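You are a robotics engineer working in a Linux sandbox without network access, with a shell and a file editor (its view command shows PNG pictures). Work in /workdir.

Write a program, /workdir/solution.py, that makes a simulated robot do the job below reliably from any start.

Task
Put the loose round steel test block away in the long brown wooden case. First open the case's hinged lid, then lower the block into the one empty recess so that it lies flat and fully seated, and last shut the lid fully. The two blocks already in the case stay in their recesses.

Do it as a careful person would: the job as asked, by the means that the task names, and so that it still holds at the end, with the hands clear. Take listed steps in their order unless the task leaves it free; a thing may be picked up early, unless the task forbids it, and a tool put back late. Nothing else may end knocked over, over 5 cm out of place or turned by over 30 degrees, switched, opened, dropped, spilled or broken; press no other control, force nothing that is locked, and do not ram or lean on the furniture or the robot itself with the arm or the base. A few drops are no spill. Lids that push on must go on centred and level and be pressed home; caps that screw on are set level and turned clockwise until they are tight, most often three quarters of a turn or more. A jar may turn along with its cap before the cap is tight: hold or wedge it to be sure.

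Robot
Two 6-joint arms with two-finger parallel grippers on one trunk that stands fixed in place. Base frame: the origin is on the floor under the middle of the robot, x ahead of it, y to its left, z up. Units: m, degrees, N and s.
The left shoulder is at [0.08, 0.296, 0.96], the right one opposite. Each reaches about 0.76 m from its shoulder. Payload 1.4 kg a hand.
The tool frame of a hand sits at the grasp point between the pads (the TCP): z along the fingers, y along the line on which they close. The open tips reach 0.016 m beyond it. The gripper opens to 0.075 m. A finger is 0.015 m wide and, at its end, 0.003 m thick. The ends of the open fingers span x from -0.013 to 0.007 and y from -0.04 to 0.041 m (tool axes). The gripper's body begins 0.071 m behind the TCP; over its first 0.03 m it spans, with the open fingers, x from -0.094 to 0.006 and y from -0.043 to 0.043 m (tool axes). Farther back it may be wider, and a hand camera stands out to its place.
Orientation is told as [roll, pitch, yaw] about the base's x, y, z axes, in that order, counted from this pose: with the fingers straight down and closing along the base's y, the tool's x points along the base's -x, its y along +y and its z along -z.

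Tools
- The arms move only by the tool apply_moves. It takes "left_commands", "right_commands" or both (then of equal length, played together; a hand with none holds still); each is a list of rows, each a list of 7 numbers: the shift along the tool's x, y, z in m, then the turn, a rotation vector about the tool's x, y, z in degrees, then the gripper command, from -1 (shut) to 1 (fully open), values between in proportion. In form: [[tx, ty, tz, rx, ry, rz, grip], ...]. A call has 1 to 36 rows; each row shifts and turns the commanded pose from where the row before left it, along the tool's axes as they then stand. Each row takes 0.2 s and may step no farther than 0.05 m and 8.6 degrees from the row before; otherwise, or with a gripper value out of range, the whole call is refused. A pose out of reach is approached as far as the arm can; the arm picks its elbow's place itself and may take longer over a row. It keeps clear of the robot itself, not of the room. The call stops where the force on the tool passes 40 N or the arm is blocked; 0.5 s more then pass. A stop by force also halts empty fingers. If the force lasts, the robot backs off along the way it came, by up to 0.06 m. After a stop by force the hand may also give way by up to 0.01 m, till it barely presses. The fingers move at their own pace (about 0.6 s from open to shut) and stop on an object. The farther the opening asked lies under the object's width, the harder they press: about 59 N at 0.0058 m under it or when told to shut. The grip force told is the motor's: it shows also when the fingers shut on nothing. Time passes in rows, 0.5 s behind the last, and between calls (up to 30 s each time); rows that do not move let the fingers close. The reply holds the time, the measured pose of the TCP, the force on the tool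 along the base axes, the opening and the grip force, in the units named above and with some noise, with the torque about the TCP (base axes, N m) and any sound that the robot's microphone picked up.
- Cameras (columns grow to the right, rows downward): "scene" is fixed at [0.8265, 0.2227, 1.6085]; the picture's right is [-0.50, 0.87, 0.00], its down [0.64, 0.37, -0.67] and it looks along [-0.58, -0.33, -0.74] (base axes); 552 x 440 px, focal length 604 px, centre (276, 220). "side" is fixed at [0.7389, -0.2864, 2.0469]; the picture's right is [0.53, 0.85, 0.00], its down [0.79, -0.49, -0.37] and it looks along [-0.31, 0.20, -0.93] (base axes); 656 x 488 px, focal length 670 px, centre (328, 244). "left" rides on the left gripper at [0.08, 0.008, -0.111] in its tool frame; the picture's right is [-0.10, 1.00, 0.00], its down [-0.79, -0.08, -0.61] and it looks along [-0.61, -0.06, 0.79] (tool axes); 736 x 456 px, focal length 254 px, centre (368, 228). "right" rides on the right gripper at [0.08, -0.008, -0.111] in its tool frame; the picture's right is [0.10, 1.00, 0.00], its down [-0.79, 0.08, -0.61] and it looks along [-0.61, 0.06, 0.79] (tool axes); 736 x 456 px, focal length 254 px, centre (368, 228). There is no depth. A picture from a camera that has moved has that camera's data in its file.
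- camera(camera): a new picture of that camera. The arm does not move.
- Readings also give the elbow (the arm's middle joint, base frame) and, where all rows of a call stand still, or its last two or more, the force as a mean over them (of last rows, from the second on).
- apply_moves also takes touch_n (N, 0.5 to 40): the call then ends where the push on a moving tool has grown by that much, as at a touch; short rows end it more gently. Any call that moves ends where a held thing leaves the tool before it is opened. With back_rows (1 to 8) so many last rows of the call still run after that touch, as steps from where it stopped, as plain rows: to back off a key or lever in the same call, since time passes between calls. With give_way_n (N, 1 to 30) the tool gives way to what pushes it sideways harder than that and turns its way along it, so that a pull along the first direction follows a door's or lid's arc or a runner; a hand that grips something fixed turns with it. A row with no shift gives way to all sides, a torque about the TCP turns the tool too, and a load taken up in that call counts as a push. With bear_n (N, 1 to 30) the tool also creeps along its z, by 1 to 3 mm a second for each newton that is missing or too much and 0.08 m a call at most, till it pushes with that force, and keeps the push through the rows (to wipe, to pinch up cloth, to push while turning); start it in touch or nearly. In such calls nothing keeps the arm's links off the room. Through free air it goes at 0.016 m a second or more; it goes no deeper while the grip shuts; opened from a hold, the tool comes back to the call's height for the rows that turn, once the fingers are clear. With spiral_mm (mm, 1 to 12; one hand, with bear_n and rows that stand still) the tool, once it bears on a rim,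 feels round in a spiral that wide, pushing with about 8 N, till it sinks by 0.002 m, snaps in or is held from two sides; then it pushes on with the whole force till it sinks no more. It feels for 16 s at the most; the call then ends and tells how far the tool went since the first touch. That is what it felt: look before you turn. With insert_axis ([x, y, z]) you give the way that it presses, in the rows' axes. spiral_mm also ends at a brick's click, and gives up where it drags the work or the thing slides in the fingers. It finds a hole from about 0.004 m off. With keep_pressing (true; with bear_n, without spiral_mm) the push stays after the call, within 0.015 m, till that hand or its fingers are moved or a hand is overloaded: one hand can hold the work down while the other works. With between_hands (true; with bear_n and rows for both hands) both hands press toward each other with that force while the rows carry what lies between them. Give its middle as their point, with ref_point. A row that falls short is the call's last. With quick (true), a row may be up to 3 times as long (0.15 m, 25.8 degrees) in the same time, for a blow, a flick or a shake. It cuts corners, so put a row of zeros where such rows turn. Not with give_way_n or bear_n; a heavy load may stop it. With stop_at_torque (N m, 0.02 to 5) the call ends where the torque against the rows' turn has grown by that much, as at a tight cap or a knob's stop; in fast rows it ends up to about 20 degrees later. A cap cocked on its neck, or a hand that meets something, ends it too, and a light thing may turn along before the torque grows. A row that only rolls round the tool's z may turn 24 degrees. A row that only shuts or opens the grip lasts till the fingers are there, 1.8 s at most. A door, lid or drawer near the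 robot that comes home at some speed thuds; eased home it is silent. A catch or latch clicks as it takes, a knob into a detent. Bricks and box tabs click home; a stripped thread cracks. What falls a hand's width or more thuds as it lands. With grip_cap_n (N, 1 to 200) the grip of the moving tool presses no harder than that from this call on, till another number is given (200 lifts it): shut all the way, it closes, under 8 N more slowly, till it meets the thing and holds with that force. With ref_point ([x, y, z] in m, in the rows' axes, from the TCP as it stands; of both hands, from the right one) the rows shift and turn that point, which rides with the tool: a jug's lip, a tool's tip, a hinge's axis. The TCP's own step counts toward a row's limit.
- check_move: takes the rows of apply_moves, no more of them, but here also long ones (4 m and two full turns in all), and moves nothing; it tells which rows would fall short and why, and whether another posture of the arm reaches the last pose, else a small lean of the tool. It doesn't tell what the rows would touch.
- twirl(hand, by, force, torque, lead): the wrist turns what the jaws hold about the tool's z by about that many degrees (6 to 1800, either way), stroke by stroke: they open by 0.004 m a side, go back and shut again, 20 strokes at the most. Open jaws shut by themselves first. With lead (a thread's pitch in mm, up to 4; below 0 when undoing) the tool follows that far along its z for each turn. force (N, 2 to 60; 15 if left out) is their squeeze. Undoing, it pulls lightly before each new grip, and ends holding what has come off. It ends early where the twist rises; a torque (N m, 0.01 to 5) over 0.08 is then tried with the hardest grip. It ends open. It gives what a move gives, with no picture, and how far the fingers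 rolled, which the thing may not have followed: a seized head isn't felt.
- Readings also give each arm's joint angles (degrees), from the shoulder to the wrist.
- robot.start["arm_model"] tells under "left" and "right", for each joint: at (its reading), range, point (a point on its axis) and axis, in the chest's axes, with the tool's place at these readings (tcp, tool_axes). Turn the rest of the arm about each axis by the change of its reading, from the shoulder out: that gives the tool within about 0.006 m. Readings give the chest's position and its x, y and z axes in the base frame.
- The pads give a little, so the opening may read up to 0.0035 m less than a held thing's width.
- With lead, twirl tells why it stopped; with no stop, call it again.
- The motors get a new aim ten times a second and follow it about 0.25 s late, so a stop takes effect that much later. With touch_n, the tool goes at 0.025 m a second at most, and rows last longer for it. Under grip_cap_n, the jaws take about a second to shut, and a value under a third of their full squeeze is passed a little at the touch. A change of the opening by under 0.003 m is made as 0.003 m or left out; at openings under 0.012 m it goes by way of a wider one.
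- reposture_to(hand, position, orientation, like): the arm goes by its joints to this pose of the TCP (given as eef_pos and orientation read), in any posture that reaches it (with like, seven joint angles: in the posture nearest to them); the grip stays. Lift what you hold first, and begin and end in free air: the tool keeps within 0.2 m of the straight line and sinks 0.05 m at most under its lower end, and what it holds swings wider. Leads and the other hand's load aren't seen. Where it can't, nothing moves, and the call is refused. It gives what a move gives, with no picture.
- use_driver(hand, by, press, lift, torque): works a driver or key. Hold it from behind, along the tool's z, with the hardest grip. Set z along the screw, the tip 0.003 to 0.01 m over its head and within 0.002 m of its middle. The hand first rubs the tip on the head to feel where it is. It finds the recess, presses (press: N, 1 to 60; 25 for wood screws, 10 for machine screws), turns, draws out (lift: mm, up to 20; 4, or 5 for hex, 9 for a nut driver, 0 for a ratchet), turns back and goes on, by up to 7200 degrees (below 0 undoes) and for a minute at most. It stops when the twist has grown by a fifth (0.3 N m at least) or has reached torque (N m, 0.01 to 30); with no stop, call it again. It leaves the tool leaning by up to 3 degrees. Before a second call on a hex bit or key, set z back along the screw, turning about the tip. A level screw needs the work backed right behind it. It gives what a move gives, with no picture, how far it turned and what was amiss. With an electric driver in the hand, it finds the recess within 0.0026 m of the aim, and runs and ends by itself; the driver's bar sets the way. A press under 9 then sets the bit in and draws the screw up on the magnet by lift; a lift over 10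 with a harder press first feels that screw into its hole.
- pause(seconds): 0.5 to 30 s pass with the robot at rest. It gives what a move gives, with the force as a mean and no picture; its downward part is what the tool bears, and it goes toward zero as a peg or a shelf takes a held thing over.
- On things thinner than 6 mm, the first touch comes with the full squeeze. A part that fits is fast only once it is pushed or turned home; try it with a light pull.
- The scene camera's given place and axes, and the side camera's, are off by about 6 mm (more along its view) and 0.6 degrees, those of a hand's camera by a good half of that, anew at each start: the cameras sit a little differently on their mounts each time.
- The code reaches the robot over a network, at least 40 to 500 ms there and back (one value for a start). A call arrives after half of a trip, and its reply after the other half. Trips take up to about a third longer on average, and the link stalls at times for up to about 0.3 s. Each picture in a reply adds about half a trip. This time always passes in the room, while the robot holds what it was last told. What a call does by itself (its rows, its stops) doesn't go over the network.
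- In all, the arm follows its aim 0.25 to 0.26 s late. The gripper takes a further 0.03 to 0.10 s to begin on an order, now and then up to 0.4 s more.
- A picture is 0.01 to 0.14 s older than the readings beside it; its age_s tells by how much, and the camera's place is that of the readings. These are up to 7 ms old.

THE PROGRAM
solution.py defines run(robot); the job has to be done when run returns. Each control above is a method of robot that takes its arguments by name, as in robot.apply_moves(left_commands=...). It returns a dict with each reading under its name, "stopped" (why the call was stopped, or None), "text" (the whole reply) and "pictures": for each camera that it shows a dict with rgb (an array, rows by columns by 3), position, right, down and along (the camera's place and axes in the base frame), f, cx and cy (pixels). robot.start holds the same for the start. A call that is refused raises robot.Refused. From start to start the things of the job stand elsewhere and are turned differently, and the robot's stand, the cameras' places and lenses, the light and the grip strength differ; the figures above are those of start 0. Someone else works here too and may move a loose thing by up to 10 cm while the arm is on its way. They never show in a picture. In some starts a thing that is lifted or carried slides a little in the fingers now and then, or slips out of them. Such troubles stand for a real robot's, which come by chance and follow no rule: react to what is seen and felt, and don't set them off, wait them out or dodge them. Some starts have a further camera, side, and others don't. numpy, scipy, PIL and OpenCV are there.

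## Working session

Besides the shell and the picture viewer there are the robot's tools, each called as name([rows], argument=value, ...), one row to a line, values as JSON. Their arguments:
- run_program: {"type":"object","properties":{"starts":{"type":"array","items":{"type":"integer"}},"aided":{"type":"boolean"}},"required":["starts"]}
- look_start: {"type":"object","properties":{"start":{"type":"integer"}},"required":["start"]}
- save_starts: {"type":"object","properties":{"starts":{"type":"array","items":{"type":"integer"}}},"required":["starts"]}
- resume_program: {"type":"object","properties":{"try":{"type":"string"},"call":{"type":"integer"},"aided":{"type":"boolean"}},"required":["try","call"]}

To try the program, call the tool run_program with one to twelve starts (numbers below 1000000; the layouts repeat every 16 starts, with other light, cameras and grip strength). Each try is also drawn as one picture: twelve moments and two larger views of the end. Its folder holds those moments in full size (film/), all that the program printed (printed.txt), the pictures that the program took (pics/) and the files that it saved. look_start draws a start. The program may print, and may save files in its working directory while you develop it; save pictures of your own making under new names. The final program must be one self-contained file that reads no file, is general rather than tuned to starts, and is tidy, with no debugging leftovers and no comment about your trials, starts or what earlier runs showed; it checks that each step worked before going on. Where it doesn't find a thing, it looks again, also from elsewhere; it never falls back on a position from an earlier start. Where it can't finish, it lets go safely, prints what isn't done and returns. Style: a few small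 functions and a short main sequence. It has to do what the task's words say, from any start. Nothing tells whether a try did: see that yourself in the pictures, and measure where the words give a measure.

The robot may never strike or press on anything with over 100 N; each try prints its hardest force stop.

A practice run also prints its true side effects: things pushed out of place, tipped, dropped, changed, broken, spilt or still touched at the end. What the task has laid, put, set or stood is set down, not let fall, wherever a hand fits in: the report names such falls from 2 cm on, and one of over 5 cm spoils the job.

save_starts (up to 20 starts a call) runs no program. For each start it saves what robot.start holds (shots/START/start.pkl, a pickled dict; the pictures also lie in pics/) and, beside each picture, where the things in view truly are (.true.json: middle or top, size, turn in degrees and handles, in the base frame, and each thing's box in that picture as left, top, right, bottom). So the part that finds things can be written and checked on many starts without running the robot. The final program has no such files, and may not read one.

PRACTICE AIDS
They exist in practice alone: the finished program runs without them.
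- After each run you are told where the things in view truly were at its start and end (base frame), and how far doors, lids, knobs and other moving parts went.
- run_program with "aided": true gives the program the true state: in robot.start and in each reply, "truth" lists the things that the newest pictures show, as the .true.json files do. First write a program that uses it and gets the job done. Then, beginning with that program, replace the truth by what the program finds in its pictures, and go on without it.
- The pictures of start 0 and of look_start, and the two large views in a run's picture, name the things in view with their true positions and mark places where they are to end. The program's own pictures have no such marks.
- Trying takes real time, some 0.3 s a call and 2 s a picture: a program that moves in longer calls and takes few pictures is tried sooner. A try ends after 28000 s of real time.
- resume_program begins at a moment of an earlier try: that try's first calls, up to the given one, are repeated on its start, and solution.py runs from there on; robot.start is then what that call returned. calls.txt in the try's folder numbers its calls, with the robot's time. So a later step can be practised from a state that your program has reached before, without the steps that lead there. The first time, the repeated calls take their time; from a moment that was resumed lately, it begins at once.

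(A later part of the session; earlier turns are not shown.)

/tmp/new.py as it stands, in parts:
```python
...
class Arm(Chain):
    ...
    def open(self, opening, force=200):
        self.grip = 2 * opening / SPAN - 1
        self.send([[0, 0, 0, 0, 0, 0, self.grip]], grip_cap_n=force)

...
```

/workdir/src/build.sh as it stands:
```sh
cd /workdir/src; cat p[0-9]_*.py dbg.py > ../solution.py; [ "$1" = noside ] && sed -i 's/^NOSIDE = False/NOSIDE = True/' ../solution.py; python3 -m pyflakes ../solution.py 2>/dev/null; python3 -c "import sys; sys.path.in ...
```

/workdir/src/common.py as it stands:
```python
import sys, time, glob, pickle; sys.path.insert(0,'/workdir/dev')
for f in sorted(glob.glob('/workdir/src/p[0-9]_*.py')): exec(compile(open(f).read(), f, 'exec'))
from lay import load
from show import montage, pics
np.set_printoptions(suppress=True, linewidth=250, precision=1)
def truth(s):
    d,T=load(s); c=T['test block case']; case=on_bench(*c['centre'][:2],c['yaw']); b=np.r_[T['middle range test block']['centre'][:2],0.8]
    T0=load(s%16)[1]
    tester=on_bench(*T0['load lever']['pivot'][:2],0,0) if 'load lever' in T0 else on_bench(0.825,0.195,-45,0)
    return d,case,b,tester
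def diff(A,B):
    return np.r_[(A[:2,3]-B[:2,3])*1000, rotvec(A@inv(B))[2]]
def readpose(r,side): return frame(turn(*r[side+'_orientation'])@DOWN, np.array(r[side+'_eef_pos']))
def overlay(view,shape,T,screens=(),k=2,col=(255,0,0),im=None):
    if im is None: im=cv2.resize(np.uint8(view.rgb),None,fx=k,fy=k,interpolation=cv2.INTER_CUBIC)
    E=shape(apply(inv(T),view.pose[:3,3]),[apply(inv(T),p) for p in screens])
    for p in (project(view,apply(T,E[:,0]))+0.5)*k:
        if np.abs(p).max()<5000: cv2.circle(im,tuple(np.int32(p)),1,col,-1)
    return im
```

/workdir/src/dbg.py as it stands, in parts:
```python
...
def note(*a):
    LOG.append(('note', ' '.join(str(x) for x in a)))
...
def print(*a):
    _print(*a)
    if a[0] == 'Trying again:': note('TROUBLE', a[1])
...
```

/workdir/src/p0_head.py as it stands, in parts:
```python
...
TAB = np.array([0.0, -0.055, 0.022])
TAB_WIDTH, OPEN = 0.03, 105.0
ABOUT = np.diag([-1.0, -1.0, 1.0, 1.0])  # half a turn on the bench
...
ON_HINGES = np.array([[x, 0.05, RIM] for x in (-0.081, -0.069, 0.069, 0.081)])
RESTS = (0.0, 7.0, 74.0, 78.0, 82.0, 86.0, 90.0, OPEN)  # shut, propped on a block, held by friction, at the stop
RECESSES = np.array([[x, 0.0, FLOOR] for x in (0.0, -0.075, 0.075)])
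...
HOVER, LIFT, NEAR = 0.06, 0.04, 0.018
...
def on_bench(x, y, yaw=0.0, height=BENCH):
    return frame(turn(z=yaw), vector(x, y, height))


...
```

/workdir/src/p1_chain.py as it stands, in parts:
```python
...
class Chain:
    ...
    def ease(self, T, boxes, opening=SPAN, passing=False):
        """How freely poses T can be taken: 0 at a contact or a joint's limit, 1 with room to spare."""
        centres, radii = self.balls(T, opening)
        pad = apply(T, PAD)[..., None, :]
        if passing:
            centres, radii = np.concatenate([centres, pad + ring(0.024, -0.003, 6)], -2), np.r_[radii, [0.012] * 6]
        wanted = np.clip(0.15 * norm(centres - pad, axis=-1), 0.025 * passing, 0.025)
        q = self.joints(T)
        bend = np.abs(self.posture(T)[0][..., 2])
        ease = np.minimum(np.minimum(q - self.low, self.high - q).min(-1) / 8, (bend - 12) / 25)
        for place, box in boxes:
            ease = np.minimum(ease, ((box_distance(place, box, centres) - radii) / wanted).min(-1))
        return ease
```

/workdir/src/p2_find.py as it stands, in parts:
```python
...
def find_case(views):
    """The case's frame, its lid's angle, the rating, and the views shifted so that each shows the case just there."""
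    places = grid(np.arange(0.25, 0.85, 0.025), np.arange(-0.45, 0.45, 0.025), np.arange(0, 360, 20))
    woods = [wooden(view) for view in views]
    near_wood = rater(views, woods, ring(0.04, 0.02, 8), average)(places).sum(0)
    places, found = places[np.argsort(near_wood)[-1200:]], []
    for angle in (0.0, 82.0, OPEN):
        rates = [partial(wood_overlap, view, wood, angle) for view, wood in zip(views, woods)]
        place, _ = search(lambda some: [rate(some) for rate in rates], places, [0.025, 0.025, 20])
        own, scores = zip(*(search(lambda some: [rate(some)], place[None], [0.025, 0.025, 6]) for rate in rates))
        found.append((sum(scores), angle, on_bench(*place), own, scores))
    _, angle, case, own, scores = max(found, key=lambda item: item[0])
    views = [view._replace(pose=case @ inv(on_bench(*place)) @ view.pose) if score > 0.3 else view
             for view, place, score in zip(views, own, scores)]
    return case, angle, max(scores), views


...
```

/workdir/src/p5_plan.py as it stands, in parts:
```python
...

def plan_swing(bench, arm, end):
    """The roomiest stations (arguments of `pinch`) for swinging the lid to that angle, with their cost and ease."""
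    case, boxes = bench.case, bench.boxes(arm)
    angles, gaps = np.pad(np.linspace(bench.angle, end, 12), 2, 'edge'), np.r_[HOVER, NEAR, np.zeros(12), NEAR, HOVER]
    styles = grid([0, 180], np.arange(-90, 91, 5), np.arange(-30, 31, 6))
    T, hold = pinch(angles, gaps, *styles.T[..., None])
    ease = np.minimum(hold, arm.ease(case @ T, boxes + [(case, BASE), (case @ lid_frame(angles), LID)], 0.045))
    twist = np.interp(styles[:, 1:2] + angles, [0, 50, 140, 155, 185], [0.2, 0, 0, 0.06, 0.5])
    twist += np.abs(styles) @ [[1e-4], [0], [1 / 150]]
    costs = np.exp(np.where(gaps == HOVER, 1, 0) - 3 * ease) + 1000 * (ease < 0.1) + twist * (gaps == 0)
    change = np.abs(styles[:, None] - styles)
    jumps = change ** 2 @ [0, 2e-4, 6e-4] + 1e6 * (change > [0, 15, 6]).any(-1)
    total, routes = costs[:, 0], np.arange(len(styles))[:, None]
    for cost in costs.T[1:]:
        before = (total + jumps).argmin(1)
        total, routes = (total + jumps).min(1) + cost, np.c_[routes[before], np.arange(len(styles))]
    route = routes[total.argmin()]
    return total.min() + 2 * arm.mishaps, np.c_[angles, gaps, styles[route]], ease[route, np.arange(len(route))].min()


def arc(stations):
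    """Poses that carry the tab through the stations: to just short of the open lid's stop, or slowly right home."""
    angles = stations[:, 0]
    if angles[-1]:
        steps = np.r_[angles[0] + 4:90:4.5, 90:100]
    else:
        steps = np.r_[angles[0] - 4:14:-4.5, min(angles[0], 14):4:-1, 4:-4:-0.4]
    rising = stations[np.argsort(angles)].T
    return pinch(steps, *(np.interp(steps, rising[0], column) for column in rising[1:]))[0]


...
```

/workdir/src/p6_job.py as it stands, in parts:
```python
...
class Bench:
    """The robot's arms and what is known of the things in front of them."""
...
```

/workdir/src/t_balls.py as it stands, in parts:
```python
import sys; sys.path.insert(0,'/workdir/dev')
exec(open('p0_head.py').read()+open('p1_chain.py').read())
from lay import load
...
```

```bash
cd /workdir/src; cat -n p6_*.py; cat t_split.py; cat t_s10c.py
```

```text
     1	
     2	
     3	# ---------------------------------------------------------------- the job
     4	
     5	class Bench:
     6	    """The robot's arms and what is known of the things in front of them."""
     7	
     8	    def __init__(self, robot):
     9	        self.robot, self.arms = robot, [Arm(robot, side) for side in ('right', 'left')]
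    10	        self.tester = self.case = self.angle = self.block = None
    11	        self.rear = np.zeros(3)  # toward the hinge; the longer, the surer
    12	        self.recess, self.seen_inside = RECESSES[0], False
    13	        self.seated, self.tries = False, 0  # trips to the recess so far
    14	        self.misses = []  # places where the block seemed to be but could not be taken
    15	
    16	    def boxes(self, arm, angle=None):
    17	        """What the arm has to keep off; with the lid's angle, the case too."""
    18	        boxes = [(self.tester, box) for box in TESTER] + [(np.eye(4), box) for box in TRUNK]
    19	        boxes += [(frame(at=other.home[:3, 3]), PARKED) for other in self.arms if other is not arm]
    20	        return boxes if angle is None else boxes + [(self.case, BASE), (self.case @ lid_frame(angle), LID)]
    21	
    22	    def done(self):
    23	        return self.seated and not self.angle
    24	
    25	    def try_other_side(self):
    26	        """Takes the shut case to be the other way round, unless its inside has been seen."""
    27	        if not self.seen_inside:
    28	            self.rear = -SURE * self.case[:3, 1]
    29	
    30	    def block_at_case(self):
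    31	        return box_distance(self.case, BASE, self.block[:3, 3]) < RADIUS
    32	
    33	    def beside_others(self, points):
    34	        """How far the points lie beside the two blocks that stay, seen from above."""
    35	        others = apply(self.case, RECESSES[(RECESSES != self.recess).any(1)])
    36	        return norm((points[..., None, :] - others)[..., :2], axis=-1).min(-1) - RADIUS
    37	
    38	    def clearance(self, points):
    39	        """How far the points lie beside or over the case's walls and the blocks that stay."""
    40	        height = points[..., 2] - BENCH
    41	        walls = np.maximum(np.abs(box_distance(self.case, WALLS, points)) - WALL, height - RIM)
    42	        return np.minimum(walls, np.maximum(self.beside_others(points), height - FLOOR - THICK))
    43	
    44	    def ground(self, points):
    45	        """The height of what lies under the points: a block that stays, the bench, a wall or the case's floor."""
    46	        out = box_distance(self.case, WALLS, points)
    47	        parts = [self.beside_others(points) < 0, out > WALL, out > -WALL]
    48	        return BENCH + np.select(parts, [FLOOR + THICK, 0, RIM], FLOOR)
    49	
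    50	    def spots(self, step, margin):
    51	        """Places on the free part of the bench, at least `margin` from its edges and the tester."""
    52	        xs, ys = np.arange(margin - 0.19, 0.25, step), np.arange(margin - 0.65, -margin, step)
    53	        return apply(self.tester, grid(xs, ys, [BENCH]))
    54	
    55	
    56	def travel(bench, arm, goal):
    57	    """Takes the hand to the goal by a free way."""
    58	    route, ease = plan_route(arm, goal, bench.boxes(arm, bench.angle))
    59	    if ease.min() < min(ease[0], ease[-1], ROOMY) - 0.25:
    60	        arm.mishaps += 1
    61	        raise Trouble(f'no free way for the {arm.side} arm')
    62	    arm.drive(arm.joints_for(route[1:]), 0.03)
    63	    arm.check_at(goal, 0.04)
    64	
    65	
    66	def set_down(arm):
    67	    """Lowers the block till it sinks no more, and lets go."""
    68	    start, heights = arm.tool(), [np.inf] * 4 + [0.0]
    69	    while heights[-5] - heights[-1] > 0.004:
    70	        arm.drive(arm.joints_for(raised(start, heights[-1] - 0.005)[None]), 0.003)
    71	        heights.append((arm.tool() - start)[2, 3])
    72	    arm.open(RELEASE)
    73	
    74	
    75	def draw_in(arm):
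    76	    """Parks an arm before the bench is known: first toward its shoulder, then round."""
    77	    now, home = arm.joints(arm.read), arm.joints(arm.home)
    78	    arm.sweep(np.r_[now[0], home[1:5], now[5]])
    79	    arm.sweep(home)
    80	
    81	
    82	def withdraw(bench):
    83	    """Lets go, lifts the hands clear and parks them."""
    84	    for arm in bench.arms:
    85	        if arm.holds_block():
    86	            set_down(arm)
    87	        if arm.grip < 0:
    88	            arm.open(0.05)
    89	        if bench.tester is None:
    90	            draw_in(arm)
    91	        elif norm((arm.read - arm.home)[:3, 3]) > 0.06:
    92	            arm.move(raised(arm.tool(), np.clip(BENCH + 0.08 - arm.tool()[2, 3], 0.025, HOVER)), within=0.009)
    93	            arm.drive(arm.joints_for(plan_route(arm, arm.home, bench.boxes(arm, bench.angle))[0][1:]), 0.03)
    94	        arm.forget()
    95	
    96	
    97	def look_from(bench, place):
    98	    """A view of the bench from a hand that is held at that place."""
    99	    goal = frame(turn(y=-20) @ DOWN, place)
   100	    arm = max(bench.arms, key=lambda arm: arm.ease(goal, bench.boxes(arm)))
   101	    travel(bench, arm, goal)
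   102	    view = arm.look()
   103	    withdraw(bench)
   104	    return view
   105	
   106	
   107	def locate_case(bench, views):
   108	    """Finds the case, its hinge's side and its lid's angle; returns the rating and the views, aligned on the case."""
   109	    case, angle, score, views = find_case(views)
   110	    if score < 0.4:
   111	        return 0.0, views
   112	    bench.rear = case[:3, 1] * (SURE if angle else case[:3, 1] @ bench.rear + right_way_round(views, case))
   113	    bench.case = case if case[:3, 1] @ bench.rear > 0 else case @ ABOUT
   114	    if bench.angle is None or abs(bench.angle - angle) > 16:
   115	        bench.angle = angle
   116	    if angle == OPEN and not bench.seen_inside:
   117	        bench.recess, bench.seen_inside = find_recess(views, bench.case), True
   118	    return min(score + 0.15, 0.6 + norm(bench.rear)), views
   119	
   120	
   121	def locate_block(bench, views):
   122	    """Finds the loose block on the bench, or in the case once it has been carried there; returns the rating."""
   123	    feet = bench.spots(0.002, 0.005)
   124	    if bench.tries:
   125	        feet[:, 2], doubt = bench.ground(feet), 0.3 * (bench.beside_others(feet) < 0.003)
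   126	    else:
   127	        doubt = 1.0 * (box_distance(bench.case, BASE, feet) < 0.01)
   128	    for miss in bench.misses:
   129	        doubt += 0.08 * (norm(feet - miss, axis=1) < 0.02)
   130	    block, score = find_block(views, feet, doubt)
   131	    if score > (0.62 if bench.angle and not bench.tries else 0.45) and len(bench.misses) < 6:
   132	        bench.block = block
   133	    elif bench.misses:
   134	        bench.block = None
   135	    return score
   136	
   137	
   138	def locate(bench, views):
   139	    """Finds the case and, unless it is seated, the block; returns the poorer of their ratings."""
   140	    score, views = locate_case(bench, views)
   141	    return min(score, locate_block(bench, views)) if score and not bench.seated else score
   142	
   143	
   144	def survey(bench):
   145	    """Looks over the bench with the fixed cameras, and with the hands' cameras where a doubt is left."""
   146	    names = [name for name in bench.robot.start['pictures'] if name not in ('left', 'right')]
   147	    views = [view_of(bench.robot.camera(camera=name)['pictures'][name]) for name in names]
   148	    if bench.tester is None:
   149	        bench.tester = find_tester(views, [arm.look() for arm in bench.arms])
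   150	    score = locate(bench, views)
   151	    for place in VANTAGES:
   152	        if score < 0.72:
   153	            views.append(look_from(bench, place))
   154	            score = locate(bench, views)
   155	    if score == 0:
   156	        raise Trouble('the case is not to be seen')
   157	
   158	
   159	def sight_case(bench, arm, slack, lid_near=None):
   160	    """Corrects the arm by the case's outline in its camera; given a rough angle, it also tells where the lid rests."""
   161	    view, fits = arm.look(), []
   162	    for angle in [bench.angle] if lid_near is None else [rest for rest in RESTS if abs(rest - lid_near) < 60]:
   163	        seen, share = fit(view, woodiness(view), partial(case_outline, angle), bench.case, slack, arm.screens())
   164	        favour = 0.1 if angle == lid_near else 0.06 * (angle in (0, OPEN))  # from behind, near angles look alike
   165	        fits.append((share + favour, angle, seen))
   166	    share, angle, seen = max(fits, key=lambda item: item[0])
   167	    if share < 0.55:
   168	        raise Trouble('the case does not show as expected')
   169	    bench.angle = angle
   170	    arm.correct(bench.case, seen)
   171	    return view._replace(pose=bench.case @ inv(seen) @ view.pose)
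   172	
   173	
   174	def sight_block(bench, arm, slack, least):
   175	    """Corrects the arm by the block's rim in its camera, of which at least that share has to show."""
   176	    view = arm.look()
   177	    seen, share = fit(view, shading(view), block_outline, bench.block, slack, arm.screens())
   178	    if share < least:
   179	        raise Trouble('the block does not show as expected')
   180	    arm.correct(bench.block, seen)
   181	
   182	
   183	def resting_poses(bench, feet):
   184	    """How the block can lie at those places: on or against what stands there, or flat on the case's floor."""
   185	    under = np.concatenate([ring(radius, 0, 24) for radius in np.linspace(0.002, 0.03, 8)])
   186	    tilts = turn(*grid(*[np.linspace(-30, 30, 25)] * 2).T)
   187	    heights = (bench.ground(feet[:, None] + under)[:, None] - tilts[:, 2] @ under.T).max(-1)
   188	    lowest = frame(tilts[heights.argmin(1)], vector(*feet.T[:2], heights.min(1)))
   189	    inside = feet[box_distance(bench.case, WALLS, feet) < WALL - RADIUS]
   190	    return np.r_[lowest, frame(at=vector(*inside.T[:2], BENCH + FLOOR))]
   191	
   192	
   193	def inspect(bench, arm):
   194	    """Measures how the block lies in or at the case, and whether it is seated."""
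   195	    view, recess = sight_case(bench, arm, ROUGH), apply(bench.case, bench.recess)
   196	    image, screens, block = shading(view), arm.screens(), bench.block
   197	    for _ in range(2):
   198	        poses = resting_poses(bench, block[:3, 3] + grid(*[np.linspace(-0.024, 0.024, 13)] * 2, [0]))
   199	        fits = [snap(view, image, block_outline, pose, RESTING, screens, np.zeros(6), 5) for pose in poses]
   200	        block, share = max(fits, key=lambda item: item[1])
   201	    if share < 0.6 or bench.clearance(block[:3, 3]) < -THICK / 2:
   202	        raise Trouble('the loose block does not show as expected')
   203	    bench.block, bench.seated = block, norm(block[:3, 3] - recess) < min(0.003 + 0.001 * bench.tries, 0.008)
   204	
   205	
   206	def examine(bench):
   207	    """Holds a hand over a block that lies in or at the case, and inspects it."""
   208	    way, = plan_carries(bench, raised(bench.block, 0.02), [apply(bench.case, bench.recess)], OPEN)
   209	    way.arm.open(SPAN)
   210	    travel(bench, way.arm, raised(way.pick, LIFT))
   211	    inspect(bench, way.arm)
   212	    withdraw(bench)
   213	
   214	
   215	def grip_tab(bench, arm, stations):
   216	    """Closes in on the lid's tab by sight and pinches it by its ends; returns the joints' sag in free air."""
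   217	    hover, near, on_tab = (bench.case @ pinch(*station)[0] for station in stations[:3])
   218	    arm.open(0.05)
   219	    travel(bench, arm, hover)
   220	    view = sight_case(bench, arm, ROUGH, bench.angle)
   221	    if abs(bench.angle - stations[0, 0]) > 2:
   222	        raise Trouble('the lid does not stand as expected')
   223	    arm.move(near, within=0.001)
   224	    free_sag = arm.sag()
   225	    for _ in range(2):
   226	        sight_case(bench, arm, FINE)
   227	        arm.move(on_tab, within=0.001)
   228	    arm.open(0, force=14)
   229	    if abs(arm.width - TAB_WIDTH) > 0.005:
   230	        if brass(view, bench.case, ON_TAB) < 0.15:
   231	            bench.try_other_side()
   232	        raise Trouble("the fingers missed the lid's tab")
   233	    return free_sag
   234	
   235	
   236	def swing_lid(bench, end):
   237	    """Carries the lid round to that angle by its tab and looks where it has come to rest."""
   238	    plans = [(*plan_swing(bench, arm, end), arm) for arm in bench.arms]
   239	    _, stations, ease, arm = min(plans, key=lambda plan: plan[0])
   240	    if ease < -0.2:
   241	        bench.try_other_side()
   242	        raise Trouble("no arm can work the lid's tab")
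   243	    free_sag = grip_tab(bench, arm, stations)
   244	    try:
   245	        arm.drive(arm.joints_for(bench.case @ arc(stations[2:-2])), 0.012, free_sag)
   246	    finally:
   247	        arm.open(0.045)
   248	        _, behind, above = apply(inv(bench.case) @ arm.tool(), TIP) - HINGE
   249	        sight_case(bench, arm, FINE, np.degrees(np.arctan2(above, -behind)))
   250	    for station in stations[-2:]:
   251	        arm.move(bench.case @ pinch(*station)[0], within=0.01)
   252	    bench.misses.clear()
   253	    if bench.angle and not end:  # the block may be propping the lid up
   254	        bench.seated = False
   255	
   256	
   257	def pick_up(bench, arm, grasp):
   258	    """Closes in on the block by sight, grips it by its rim and lifts it."""
   259	    arm.open(SPAN)
   260	    travel(bench, arm, raised(grasp, HOVER))
   261	    for height, slack, least in ((0.025, ROUGH, max(0.9 - 0.1 * len(bench.misses), 0.6)), (0, FINE, 0.6)):
   262	        if bench.block_at_case():
   263	            sight_case(bench, arm, slack)
   264	        else:
   265	            sight_block(bench, arm, slack, least)
   266	        arm.move(raised(grasp, height, bench.block[:3, 2]))
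   267	    arm.check_at(grasp, 0.005)
   268	    arm.open(0)
   269	    if not arm.holds_block():
   270	        raise Trouble('the fingers missed the block')
   271	    bench.misses.clear()
   272	    arm.move(raised(grasp, LIFT), within=0.01)
   273	
   274	
   275	def put_down(bench, way):
   276	    """Carries the held block to its goal and lets go; one that is put into the recess is checked there."""
   277	    arm, to_recess = way.arm, box_distance(bench.case, BASE, way.goal) < 0
   278	    bench.tries += to_recess
   279	    try:
   280	        travel(bench, arm, raised(way.place, LIFT))
   281	        for height, slack in ((0.018, ROUGH), (0.003, FINE), (0.002, FINE)) if to_recess else ():
   282	            sight_case(bench, arm, slack)
   283	            arm.move(raised(way.place, height), within=0.001)
   284	    except Trouble:
   285	        if arm.holds_block():
   286	            travel(bench, arm, raised(way.pick, LIFT))
   287	        raise
   288	    if to_recess:
   289	        arm.open(RELEASE)
   290	    else:
   291	        set_down(arm)
   292	    arm.move(raised(way.place, HOVER), within=0.02)
   293	    bench.block = frame(at=way.goal)
   294	    if to_recess:
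   295	        inspect(bench, arm)
   296	
   297	
   298	def carry_block(bench):
   299	    """Takes the block on its next trip, unless a close look shows it seated."""
   300	    bench.misses.append(bench.block[:3, 3])
   301	    if bench.block_at_case():
   302	        examine(bench)
   303	        if bench.seated:
   304	            return
   305	    way = plan_carry(bench, bench.angle)
   306	    if way.ease + 0.1 * way.arm.mishaps < -0.1:
   307	        raise Trouble('no arm can take the block')
   308	    pick_up(bench, way.arm, way.pick)
   309	    put_down(bench, way)
   310	
   311	
   312	def lid_wanted(bench):
   313	    """The lid's angle that the next step calls for."""
   314	    if bench.seated:
   315	        return 0
   316	    if 0 < bench.angle < OPEN:
   317	        return OPEN
   318	    if bench.block is None:  # the lid may be hiding it
   319	        return 0 if bench.angle else OPEN
   320	    ease = plan_carry(bench, OPEN).ease
   321	    in_the_way = ease < 0.15 and not bench.block_at_case() and plan_carry(bench, 0).ease > ease + 0.1
   322	    return 0 if in_the_way else OPEN
   323	
   324	
   325	def run(robot):
   326	    bench = Bench(robot)
   327	    for _ in range(24):
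   328	        try:
   329	            withdraw(bench)
   330	            survey(bench)
   331	            if bench.done():
   332	                return
   333	            angle = lid_wanted(bench)
   334	            if angle == bench.angle:
   335	                carry_block(bench)
   336	            else:
   337	                swing_lid(bench, angle)
   338	        except (Trouble, robot.Refused) as trouble:
   339	            print('Trying again:', trouble)
   340	    with suppress(Trouble, robot.Refused):
   341	        withdraw(bench)
   342	    if not bench.done():
   343	        print('Not done:', 'shutting the lid' if bench.seated else 'seating the block and shutting the lid on it')
exec(open('common.py').read())
from multiprocessing import Pool
np.seterr(over='ignore')
class R: pass
d,case,b,tester=truth(10); r=R(); r.start=d; W=Bench(r)
def ez(a0,a1):
    W.angle=a0; return min([plan_swing(W,a,a1) for a in W.arms],key=lambda p:p[0])[2]
def job(p):
    W.case,W.tester=on_bench(*p[:3]),on_bench(*p[3:],0,0)
    full=ez(0.,OPEN)
    return p,full,((ez(0.,84.),ez(84.,OPEN)) if full<0.2 else None)
P=[(*p,.546,.24) for p in ((.5675,-.1033,21.2),(.569,-.1,20),(.575,-.1,18),(.58,-.09,15),(.58,-.11,25))]
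P=[(*p[:3],*tester[:2,3]) for p in P]
rng=np.random.default_rng(1)
while len(P)<85:
    s=rng.choice([0,1,3,4,5,6,7,10,14]); t=truth(s)[3]; p=(rng.uniform(.42,.63),rng.uniform(-.2,.18),rng.uniform(-180,180),*t[:2,3])
    if apply(on_bench(*p[:3]),grid(*BASE.T))[:,1].max()<t[1,3]-.05: P.append(p)
with Pool(2) as pool: Rr=pool.map(job,P)
print('n',len(Rr)-5,'ok',sum(r[1]>=.2 for r in Rr[5:]))
for p,f,sp in Rr[:5]+sorted(Rr[5:],key=lambda r:r[0][2]):
    if sp: print('%.2f %.2f %4.0f t%.2f'%(*p[:3],p[4]),'full %.2f split %.2f %.2f'%(f,*sp))
exec(open('common.py').read())
class R: pass
s=10; d,case0,b,tester=truth(s); r=R(); r.start=d
f=lambda v:' '.join('%4d'%int(round(x)) for x in v)
case=frame(at=np.array([-12,-2.5,0])/1000)@case0@on_bench(0,0,-1.7,0)
W=Bench(r); W.case,W.tester=case,tester; arm=W.arms[0]
for flip,tilts in ((180,(-90,-85,-80,-75,-70)),(0,(-90,-80,-70,-60))):
 for ang,gap in ((105,0),(105,NEAR),(105,HOVER),(95,0)):
  for tilt in tilts:
    st=grid([flip],[tilt],np.arange(-30,31,6))
    T,hold=pinch(np.array([ang]),np.array([gap]),*st.T[...,None]); T=case@T
    bx=W.boxes(arm)+[(case,BASE),(case@lid_frame(ang),LID)]
    e=np.minimum(hold,arm.ease(T,bx,0.045))[:,0]; i=e.argmax()
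    q=arm.joints(T)[i,0]; es=[arm.ease(T[i,0],[x],0.045) for x in bx]
    print(flip,ang,gap,tilt,st[i,2],'e',round(e[i],2),'hold',round(hold[i,0],2),'free',round(float(arm.ease(T[i,0],[],0.045)),2),'box',np.argmin(es),f(q))
```

```bash
cd /workdir/src; cat dbg.py; echo ------; cat hook6.py; echo -----; cat brief.py; echo -----; cat rep.py; echo ----; cat endpics.py; ls ../runs | tail -5
```

```text
import pickle
LOG = []
NOSIDE = False
class Spy:
    def __init__(self, robot):
        self._r = robot; self.start = robot.start; self.Refused = robot.Refused; self.last = robot.start
        if NOSIDE: self.start['pictures'].pop('side', None)
        LOG.append(('start', robot.start))
    def __getattr__(self, name):
        def call(**k):
            r = getattr(self._r, name)(**k)
            if name == 'camera':
                r['reading'] = self.last; LOG.append(('cam_' + k['camera'], r))
            else:
                self.last = r; r['args'] = k; LOG.append((name, r))
                extra = [l for l in r['text'].split('\n') if not l.startswith(('time', 'left_', 'right_', 'chest')) and 'joints allow' not in l]
                if extra or r['stopped']: note('   !!', r['time'], r['stopped'], extra)
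            return r
        return call
def note(*a):
    LOG.append(('note', ' '.join(str(x) for x in a)))
_fit = fit
def fit(view, image, shape, guess, slack, screens=()):
    T, share = _fit(view, image, shape, guess, slack, screens)
    if len(screens):
        eye = apply(inv(T), view.pose[:3, 3]); E = shape(eye, [apply(inv(T), p) for p in screens])
        p = apply(view.pose, [0, -0.01, 0.15])
        LOG.append(('fit', dict(kind='case' if image.ndim == 2 else 'block', share=share, n=len(E), ang=getattr(shape, 'args', [None])[0], px=project(view, apply(T, E[:, 0])) if len(E) else np.zeros((0, 2)),
                    d=(apply(T @ inv(guess), p) - p) * 1000 if image.ndim == 2 else (T - guess)[:3, 3] * 1000, r=rotvec(T @ inv(guess)), T=T, guess=guess, view=tuple(view._replace(rgb=None)), screens=screens, slack=slack)))
    return T, share
def _wrap(name, show):
    f = globals()[name]
    def g(*a, **k):
        r = f(*a, **k); note(name, *show(a, r)); return r
    globals()[name] = g
def _xy(T): return np.r_[T[:2, 3] * 1000, rotvec(T)[2]].round(1)
_wrap('find_tester', lambda a, r: (_xy(r),))
_wrap('find_case', lambda a, r: (_xy(r[0]), r[1], round(float(r[2]), 2)))
_wrap('right_way_round', lambda a, r: (len(a[0]), round(float(r), 2)))
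_wrap('find_block', lambda a, r: (_xy(r[0]), round(float(r[1]), 2)))
_wrap('plan_route', lambda a, r: (a[0].side, np.round([r[1][0], r[1].min(), r[1][-1]], 2)))
_wrap('plan_carry', lambda a, r: (r.arm.side, round(r.ease, 2), r.goal * 1000, 'tilt', round(np.degrees(np.arccos(-r.pick[2, 2])))))
_wrap('plan_swing', lambda a, r: (a[1].side, round(r[0], 2), round(r[2], 2)))
def neighbours(bench, arm, view):
    out = []
    for rec in RECESSES[1:]:
        g = frame(at=apply(bench.case, rec)); T, s = _fit(view, np.log(colours(view)) / 0.1, block_outline, g, FINE, arm.screens())
        eye = view.pose[:3, 3] - THICK * UP; foot = apply(T, THICK * UP) - THICK * UP
        foot = eye + (foot - eye) * (g[2, 3] - eye[2]) / (foot - eye)[2]
        out.append(f'{norm(foot - g[:3, 3]) * 1000:.0f}' + '?' * int(s < 0.65))
    note('nb', *out)
_sc, _insp, _LAST = sight_case, inspect, [None]
def sight_case(bench, arm, slack, lid_near=None):
    _LAST[0] = _sc(bench, arm, slack, lid_near)
    if lid_near is not None and slack is FINE: note('lid', bench.angle)
    return _LAST[0]
def inspect(bench, arm):
    guess = bench.block; _insp(bench, arm); T, view, screens = bench.block, _LAST[0], arm.screens()
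    E = block_outline(apply(inv(T), view.pose[:3, 3]), [apply(inv(T), p) for p in screens])
    LOG.append(('fit', dict(kind='block', share=snap(view, shading(view), block_outline, T, RESTING, screens, np.zeros(6), 5)[1], n=len(E), ang=None, px=project(view, apply(T, E[:, 0])), d=(T - guess)[:3, 3] * 1000, r=rotvec(T), T=T, guess=guess, view=tuple(view._replace(rgb=None)), screens=screens, slack=RESTING)))
    note('seated', bench.seated, (bench.block[:3, 3] - apply(bench.case, bench.recess)) @ bench.case[:3, :3] * 1000); neighbours(bench, arm, _LAST[0])
_print = print
def print(*a):
    _print(*a)
    if a[0] == 'Trying again:': note('TROUBLE', a[1])
_move, _open = Arm.move, Arm.open
def move(self, goal, *a, **k):
    n = len(LOG); _move(self, goal, *a, **k)
    note('  move', len(LOG) - n, 'err', (apply(self.tool(), PAD) - apply(goal, PAD)) * 1000, rotvec(self.tool() @ inv(goal)), 'F', self.robot.last[self.side + '_ft_force'])
def open_(self, *a, **k):
    _open(self, *a, **k); note('  grip', self.width, self.robot.last[self.side + '_grasp_force'])
Arm.move, Arm.open = move, open_
_run = run
def run(robot):
    np.set_printoptions(suppress=True, precision=1, linewidth=200)
    spy = Spy(robot)
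    try: _run(spy)
    finally:
        print('t', spy.last['time']); pickle.dump(LOG, open('log.pkl', 'wb'))
------

DEPTH = [0.0]
def _run(robot):
    bench = Bench(robot); out = []
    for depth in (0.0015, 0, 0.003, 0, 0.003, 0.0015):
        for end in (OPEN, 0):
            try:
                withdraw(bench); bench.seated = True; survey(bench)
                if bench.angle == end: continue
                DEPTH[0] = depth; n = len(LOG)
                for a in bench.arms: a.mishaps = 0
                swing_lid(bench, end); res = 'ok'
            except Trouble as t:
                res = 'slip' if 'left the tool' in str(t) else str(t)[:22]
            thud = any(k == 'apply_moves' and 'thud' in r['text'] for k, r in LOG[n:])
            out.append(f"{depth*1000:.1f}{'O' if end else 'C'}:{res}{'~'*thud}>{bench.angle:.0f}")
    withdraw(bench); _print(' '.join(out))
-----
import sys,re,glob; from rep import *
for run in sorted(glob.glob(f'/workdir/runs/{sys.argv[1]}_start*'),key=lambda p:int(p.split('start')[1])):
    out=[]; n=-1; best={}; L=log(run.split('/')[-1]); carry=None
    for k,r in L:
        if k.startswith('cam_'): n+=1
        if k=='fit': best[n,r['kind']]=max(best.get((n,r['kind']),0),r['share'])
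    n=-1
    for k,r in L:
        if k.startswith('cam_'): n+=1
        if k=='fit' and r['share']==best[n,r['kind']] and r['share']<(0.62 if r['kind']=='case' else 0.75): out.append(f"#{n}{r['kind'][0]}{r['share']:.2f}")
        if k!='note': continue
        if r.startswith('seated'): out.append(f'#{n} '+re.sub(r'\s+',' ',r[7:]).replace(' 0. ]',']'))
        elif r.startswith('nb'): out[-1]+=' '+r
        elif r.startswith('lid') and r[4:] not in ('0.0','105.0'): out.append(r)
        elif r.startswith('TROUBLE'): out.append(f'#{n} T:'+('LEFT' if 'left the tool' in r else r[8:34]))
        elif r.startswith('plan_carry'):
            w=r.split(); c=f'{w[1][0]}{w[2]}t{w[-1]}'+(' relay' if '800.' in r.split(']')[0][-6:] else '')
            if (c!=carry and (float(w[2])<0.7 or 'relay' in c)) or carry is None: out.append(c)
            carry=c
        elif r.startswith('plan_swing') and 'S' in sys.argv: out.append(r[11:])
        elif r.startswith("find_block") and 0.33<float(r.split()[-1])<0.72: out.append('blk'+r.split()[-1])
        elif r.startswith('right_way') and n<6: out.append('w'+r.split()[-1])
        elif '!!' in r: out+= [f'#{n}{w}' for w in ('stretched','leant','force') if w in r]+['~']*('thud' in r)
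    s=int(run.split('start')[1]); print(f'{s}({s%16}):',' | '.join(out))
-----
import sys,glob,pickle,cv2,numpy as np
from collections import namedtuple
sys.path.insert(0,'/workdir/dev')
from show import montage
View = namedtuple('View', 'rgb pose focal centre')
class U(pickle.Unpickler):
    def find_class(s,m,n): return View if n=='View' else super().find_class(m,n)
def log(run):
    run=sorted(glob.glob(f'/workdir/runs/*{run}'))[-1]
    return U(open(run+'/log.pkl','rb')).load()
if __name__=='__main__':
  np.set_printoptions(suppress=True,precision=1,linewidth=200)
  L=log(sys.argv[1]); ims=[]; n=0; quiet='q' in sys.argv[2:]
  best={}; m=-1
  for k,r in L:
    m+=k.startswith('cam_')
    if k=='fit': best[m,r['kind']]=max(best.get((m,r['kind']),0),r['share'])
  for k,r in L:
    if k=='note' and not (quiet and r.startswith('  move')): print(r)
    elif k.startswith('cam_'): ims.append(r['pictures'][k[4:]]['rgb'].copy()); cv2.putText(ims[-1],str(len(ims)-1),(5,30),0,1,(255,255,0),2)
    elif k=='fit' and ims and r['share']==best[len(ims)-1,r['kind']]:
        print(f" fit#{len(ims)-1} {r['kind']} {r['share']:.2f} n{r['n']} a{r.get('ang')}",r['d'],r['r'])
        for p in r['px']:
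            if np.abs(p).max()<5000: cv2.circle(ims[-1],tuple(np.int32(p+.5)),1,(255,0,0) if r['kind']=='case' else (0,0,255),-1)
  sel=[int(a) for a in sys.argv[2:] if a.isdigit()]
  montage([ims[i] for i in sel] if sel else ims,min(len(sel),3) if sel else 5,'rep.png',(1 if len(sel)<7 else .66) if sel else 0.5)
----
import sys,glob,json,re,cv2,numpy as np
sys.path.insert(0,'/workdir/dev')
from show import montage, project
from lay import load
ims=[]
for run in sorted(sum((glob.glob(f'/workdir/runs/{a}_start*') for a in sys.argv[1:]),[]),key=lambda p:int(p.split('start')[1])):
    s=int(run.split('start')[1]); c=np.array(load(s%16)[1]['test block case']['centre'])
    fs=sorted(glob.glob(run+'/pics/*_side.png')) or sorted(glob.glob(run+'/pics/*_scene.png'))
    fs=sorted(glob.glob(run+'/pics/*_scene.png'))
    allp=sorted(glob.glob(run+'/pics/*.png'))
    before=[p for p in allp if p<fs[-2] and ('left' in p or 'right' in p)][-1]
    im=cv2.imread(before)[...,::-1]; im=cv2.resize(im[20:330,130:600],(364,240),interpolation=cv2.INTER_AREA).copy()
    cv2.putText(im,str(s),(4,22),0,.8,(255,255,0),2)
    j=json.load(open(fs[-1][:-3]+'json')); j={k:np.array(v) for k,v in j.items() if k in('position','along','right','down','cx','cy','f')}
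    u,v=project(j,c+[0,0,.02]); e=cv2.getRectSubPix(cv2.imread(fs[-1]),(240,240),(float(u),float(v)))[...,::-1]
    ims.append(np.hstack([im,cv2.resize(e,(140,240//1)) if 0 else np.pad(cv2.resize(e,(140,140),interpolation=cv2.INTER_AREA),((50,50),(0,0),(0,0)))]))
montage(ims,4,'ends.png')
039_start618
039_start661
039_start666
039_start708
039_start709
```

```bash
cd /workdir/src; cp p[0-9]_*.py bak/; python3 - <<'E'
import re
def sub(f,a,b):
    s=open(f).read(); assert s.count(a)==1,(f,a,s.count(a)); open(f,'w').write(s.replace(a,b))
sub('p0_head.py',"TAB_WIDTH, OPEN = 0.03, 105.0","TAB_WIDTH, UPRIGHT, OPEN = 0.03, 82.0, 105.0")
sub('p0_head.py',"RESTS = (0.0, 7.0, 74.0, 78.0, 82.0, 86.0, 90.0, OPEN)","RESTS = (0.0, 7.0, 74.0, 78.0, UPRIGHT, 86.0, 90.0, OPEN)")
sub('p2_find.py',"for angle in (0.0, 82.0, OPEN):","for angle in (0.0, UPRIGHT, OPEN):")
sub('p1_chain.py',"0.025 * passing, 0.025)","0.025 if passing else 0.002, 0.025)")
sub('p5_plan.py','''def plan_swing(bench, arm, end):
    """The roomiest stations (arguments of `pinch`) for swinging the lid to that angle, with their cost and ease."""
    case, boxes = bench.case, bench.boxes(arm)
    angles, gaps = np.pad(np.linspace(bench.angle, end, 12), 2, 'edge'), np.r_[HOVER, NEAR, np.zeros(12), NEAR, HOVER]
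''','''Swing = namedtuple('Swing', 'cost ease arm stations')


def best_swing(bench, arm, start, end):
    """The arm's roomiest stations (arguments of `pinch`) for swinging the lid from one angle to another."""
    case, boxes = bench.case, bench.boxes(arm)
    angles, gaps = np.pad(np.linspace(start, end, 12), 2, 'edge'), np.r_[HOVER, NEAR, np.zeros(12), NEAR, HOVER]
''')
sub('p5_plan.py','''    return total.min() + 2 * arm.mishaps, np.c_[angles, gaps, styles[route]], ease[route, np.arange(len(route))].min()
''','''    least = ease[route, np.arange(len(route))].min()
    return Swing(total.min() + 2 * arm.mishaps, least, arm, np.c_[angles, gaps, styles[route]])


def plan_swing(bench, end):
    """The lid's next swing: to that angle, or only till it stands upright where the way needs a second grip."""
    def best(*angles):
        return min((best_swing(bench, arm, *angles) for arm in bench.arms), key=lambda swing: swing.cost)

    whole = best(bench.angle, end)
    if whole.ease > 0.1 or abs(bench.angle - UPRIGHT) < 10:
        return whole
    first, second = best(bench.angle, UPRIGHT), best(UPRIGHT, end)
    return first if min(first.ease, second.ease) > whole.ease + 0.1 else whole
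''')
sub('p5_plan.py','''    """Poses that carry the tab through the stations: to just short of the open lid's stop, or slowly right home."""
    angles = stations[:, 0]
    if angles[-1]:
        steps = np.r_[angles[0] + 4:90:4.5, 90:100]
''','''    """Poses that carry the tab through the stations: to upright, to just short of the stop, or slowly right home."""
    angles = stations[:, 0]
    if angles[-1] == UPRIGHT:
        steps = np.linspace(angles[0], UPRIGHT, int(np.ptp(angles) / 4) + 1)[1:]
    elif angles[-1] == OPEN:
        steps = np.r_[angles[0] + 4:90:4.5, 90:100]
''')
sub('p6_job.py','''    """Carries the lid round to that angle by its tab and looks where it has come to rest."""
    plans = [(*plan_swing(bench, arm, end), arm) for arm in bench.arms]
    _, stations, ease, arm = min(plans, key=lambda plan: plan[0])
''','''    """Carries the lid round toward that angle by its tab and looks where it has come to rest."""
    _, ease, arm, stations = plan_swing(bench, end)
''')
sub('p6_job.py',"    if bench.angle and not end:  #","    if bench.angle and not stations[-1, 0]:  #")
sub('dbg.py',"lambda a, r: (a[1].side, round(r[0], 2), round(r[2], 2)))","lambda a, r: (r.arm.side, round(r.cost, 2), round(r.ease, 2), r.stations[0, 0], r.stations[-1, 0]))")
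E
cat > t_split.py <<'E'
exec(open('common.py').read())
from multiprocessing import Pool
np.seterr(over='raise')
class R: pass
def job(a):
    s,p=a
    d,case,b,tester=truth(s); r=R(); r.start=d; W=Bench(r)
    W.case,W.tester=(case if p is None else on_bench(*p)),tester; out=[]
    for a0,a1 in ((0.,OPEN),(OPEN,0)):
        W.angle=a0; w=plan_swing(W,a1); out.append('%s %.2f>%.0f'%(w.arm.side[0],w.ease,w.stations[-1,0]))
        if w.stations[-1,0]==UPRIGHT:
            arc(w.stations[2:-2]); W.angle=UPRIGHT; w=plan_swing(W,a1); out.append('then %s %.2f'%(w.arm.side[0],w.ease))
    return s,p,out
J=[(s,None) for s in range(16)]+[(10,p) for p in ((.5675,-.1033,21.2),(.569,-.1,20),(.575,-.1,18),(.58,-.09,15),(.58,-.11,25))]
with Pool(2) as pool:
    for r in pool.map(job,J): print(*r)
E
cat common.py; time python3 t_split.py
```

```text
import sys, time, glob, pickle; sys.path.insert(0,'/workdir/dev')
for f in sorted(glob.glob('/workdir/src/p[0-9]_*.py')): exec(compile(open(f).read(), f, 'exec'))
from lay import load
from show import montage, pics
np.set_printoptions(suppress=True, linewidth=250, precision=1)
def truth(s):
    d,T=load(s); c=T['test block case']; case=on_bench(*c['centre'][:2],c['yaw']); b=np.r_[T['middle range test block']['centre'][:2],0.8]
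    T0=load(s%16)[1]
    tester=on_bench(*T0['load lever']['pivot'][:2],0,0) if 'load lever' in T0 else on_bench(0.825,0.195,-45,0)
    return d,case,b,tester
def diff(A,B):
    return np.r_[(A[:2,3]-B[:2,3])*1000, rotvec(A@inv(B))[2]]
def readpose(r,side): return frame(turn(*r[side+'_orientation'])@DOWN, np.array(r[side+'_eef_pos']))
def overlay(view,shape,T,screens=(),k=2,col=(255,0,0),im=None):
    if im is None: im=cv2.resize(np.uint8(view.rgb),None,fx=k,fy=k,interpolation=cv2.INTER_CUBIC)
    E=shape(apply(inv(T),view.pose[:3,3]),[apply(inv(T),p) for p in screens])
    for p in (project(view,apply(T,E[:,0]))+0.5)*k:
        if np.abs(p).max()<5000: cv2.circle(im,tuple(np.int32(p)),1,col,-1)
    return im
0 None ['r 1.64>105', 'r 1.64>0']
1 None ['r 0.85>105', 'r 0.85>0']
2 None ['r 0.99>105', 'r 0.99>0']
3 None ['l 1.21>105', 'l 1.21>0']
4 None ['l 1.48>105', 'l 1.48>0']
5 None ['l 0.33>105', 'l 0.33>0']
6 None ['r 1.11>105', 'r 1.11>0']
7 None ['r 1.52>105', 'r 1.52>0']
8 None ['r 1.23>105', 'r 1.23>0']
9 None ['r 1.38>105', 'r 1.38>0']
10 None ['r 0.56>105', 'r 0.56>0']
11 None ['l 0.97>105', 'l 0.97>0']
12 None ['r 1.07>105', 'r 1.07>0']
13 None ['r 1.39>105', 'r 1.39>0']
14 None ['l 1.11>105', 'l 1.11>0']
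15 None ['r 1.18>105', 'r 1.18>0']
10 (0.5675, -0.1033, 21.2) ['r 0.68>82', 'then l 1.26', 'l 1.26>82', 'then r 0.68']
10 (0.569, -0.1, 20) ['r 0.63>82', 'then l 1.20', 'l 1.20>82', 'then r 0.63']
10 (0.575, -0.1, 18) ['r 0.57>82', 'then l 1.20', 'l 1.20>82', 'then r 0.57']
10 (0.58, -0.09, 15) ['l -0.48>105', 'l -0.48>0']
10 (0.58, -0.11, 25) ['r 0.49>105', 'r 0.49>0']
real	1m18.644s
user	2m26.487s
sys	0m2.338s
```

```bash
cd /workdir/src; cat > hook7.py <<'E'

def plan_swing(bench, end):
    end = end if abs(bench.angle - UPRIGHT) < 10 else UPRIGHT
    r = min((best_swing(bench, arm, bench.angle, end) for arm in bench.arms), key=lambda swing: swing.cost)
    note('plan_swing', r.arm.side, round(r.ease, 2), r.stations[0, 0], r.stations[-1, 0])
    return r
E
sh build.sh; cat hook7.py >> ../solution.py; python3 -c "import sys; sys.path.insert(0,'/workdir'); import solution"
```

```text
(no output)
```

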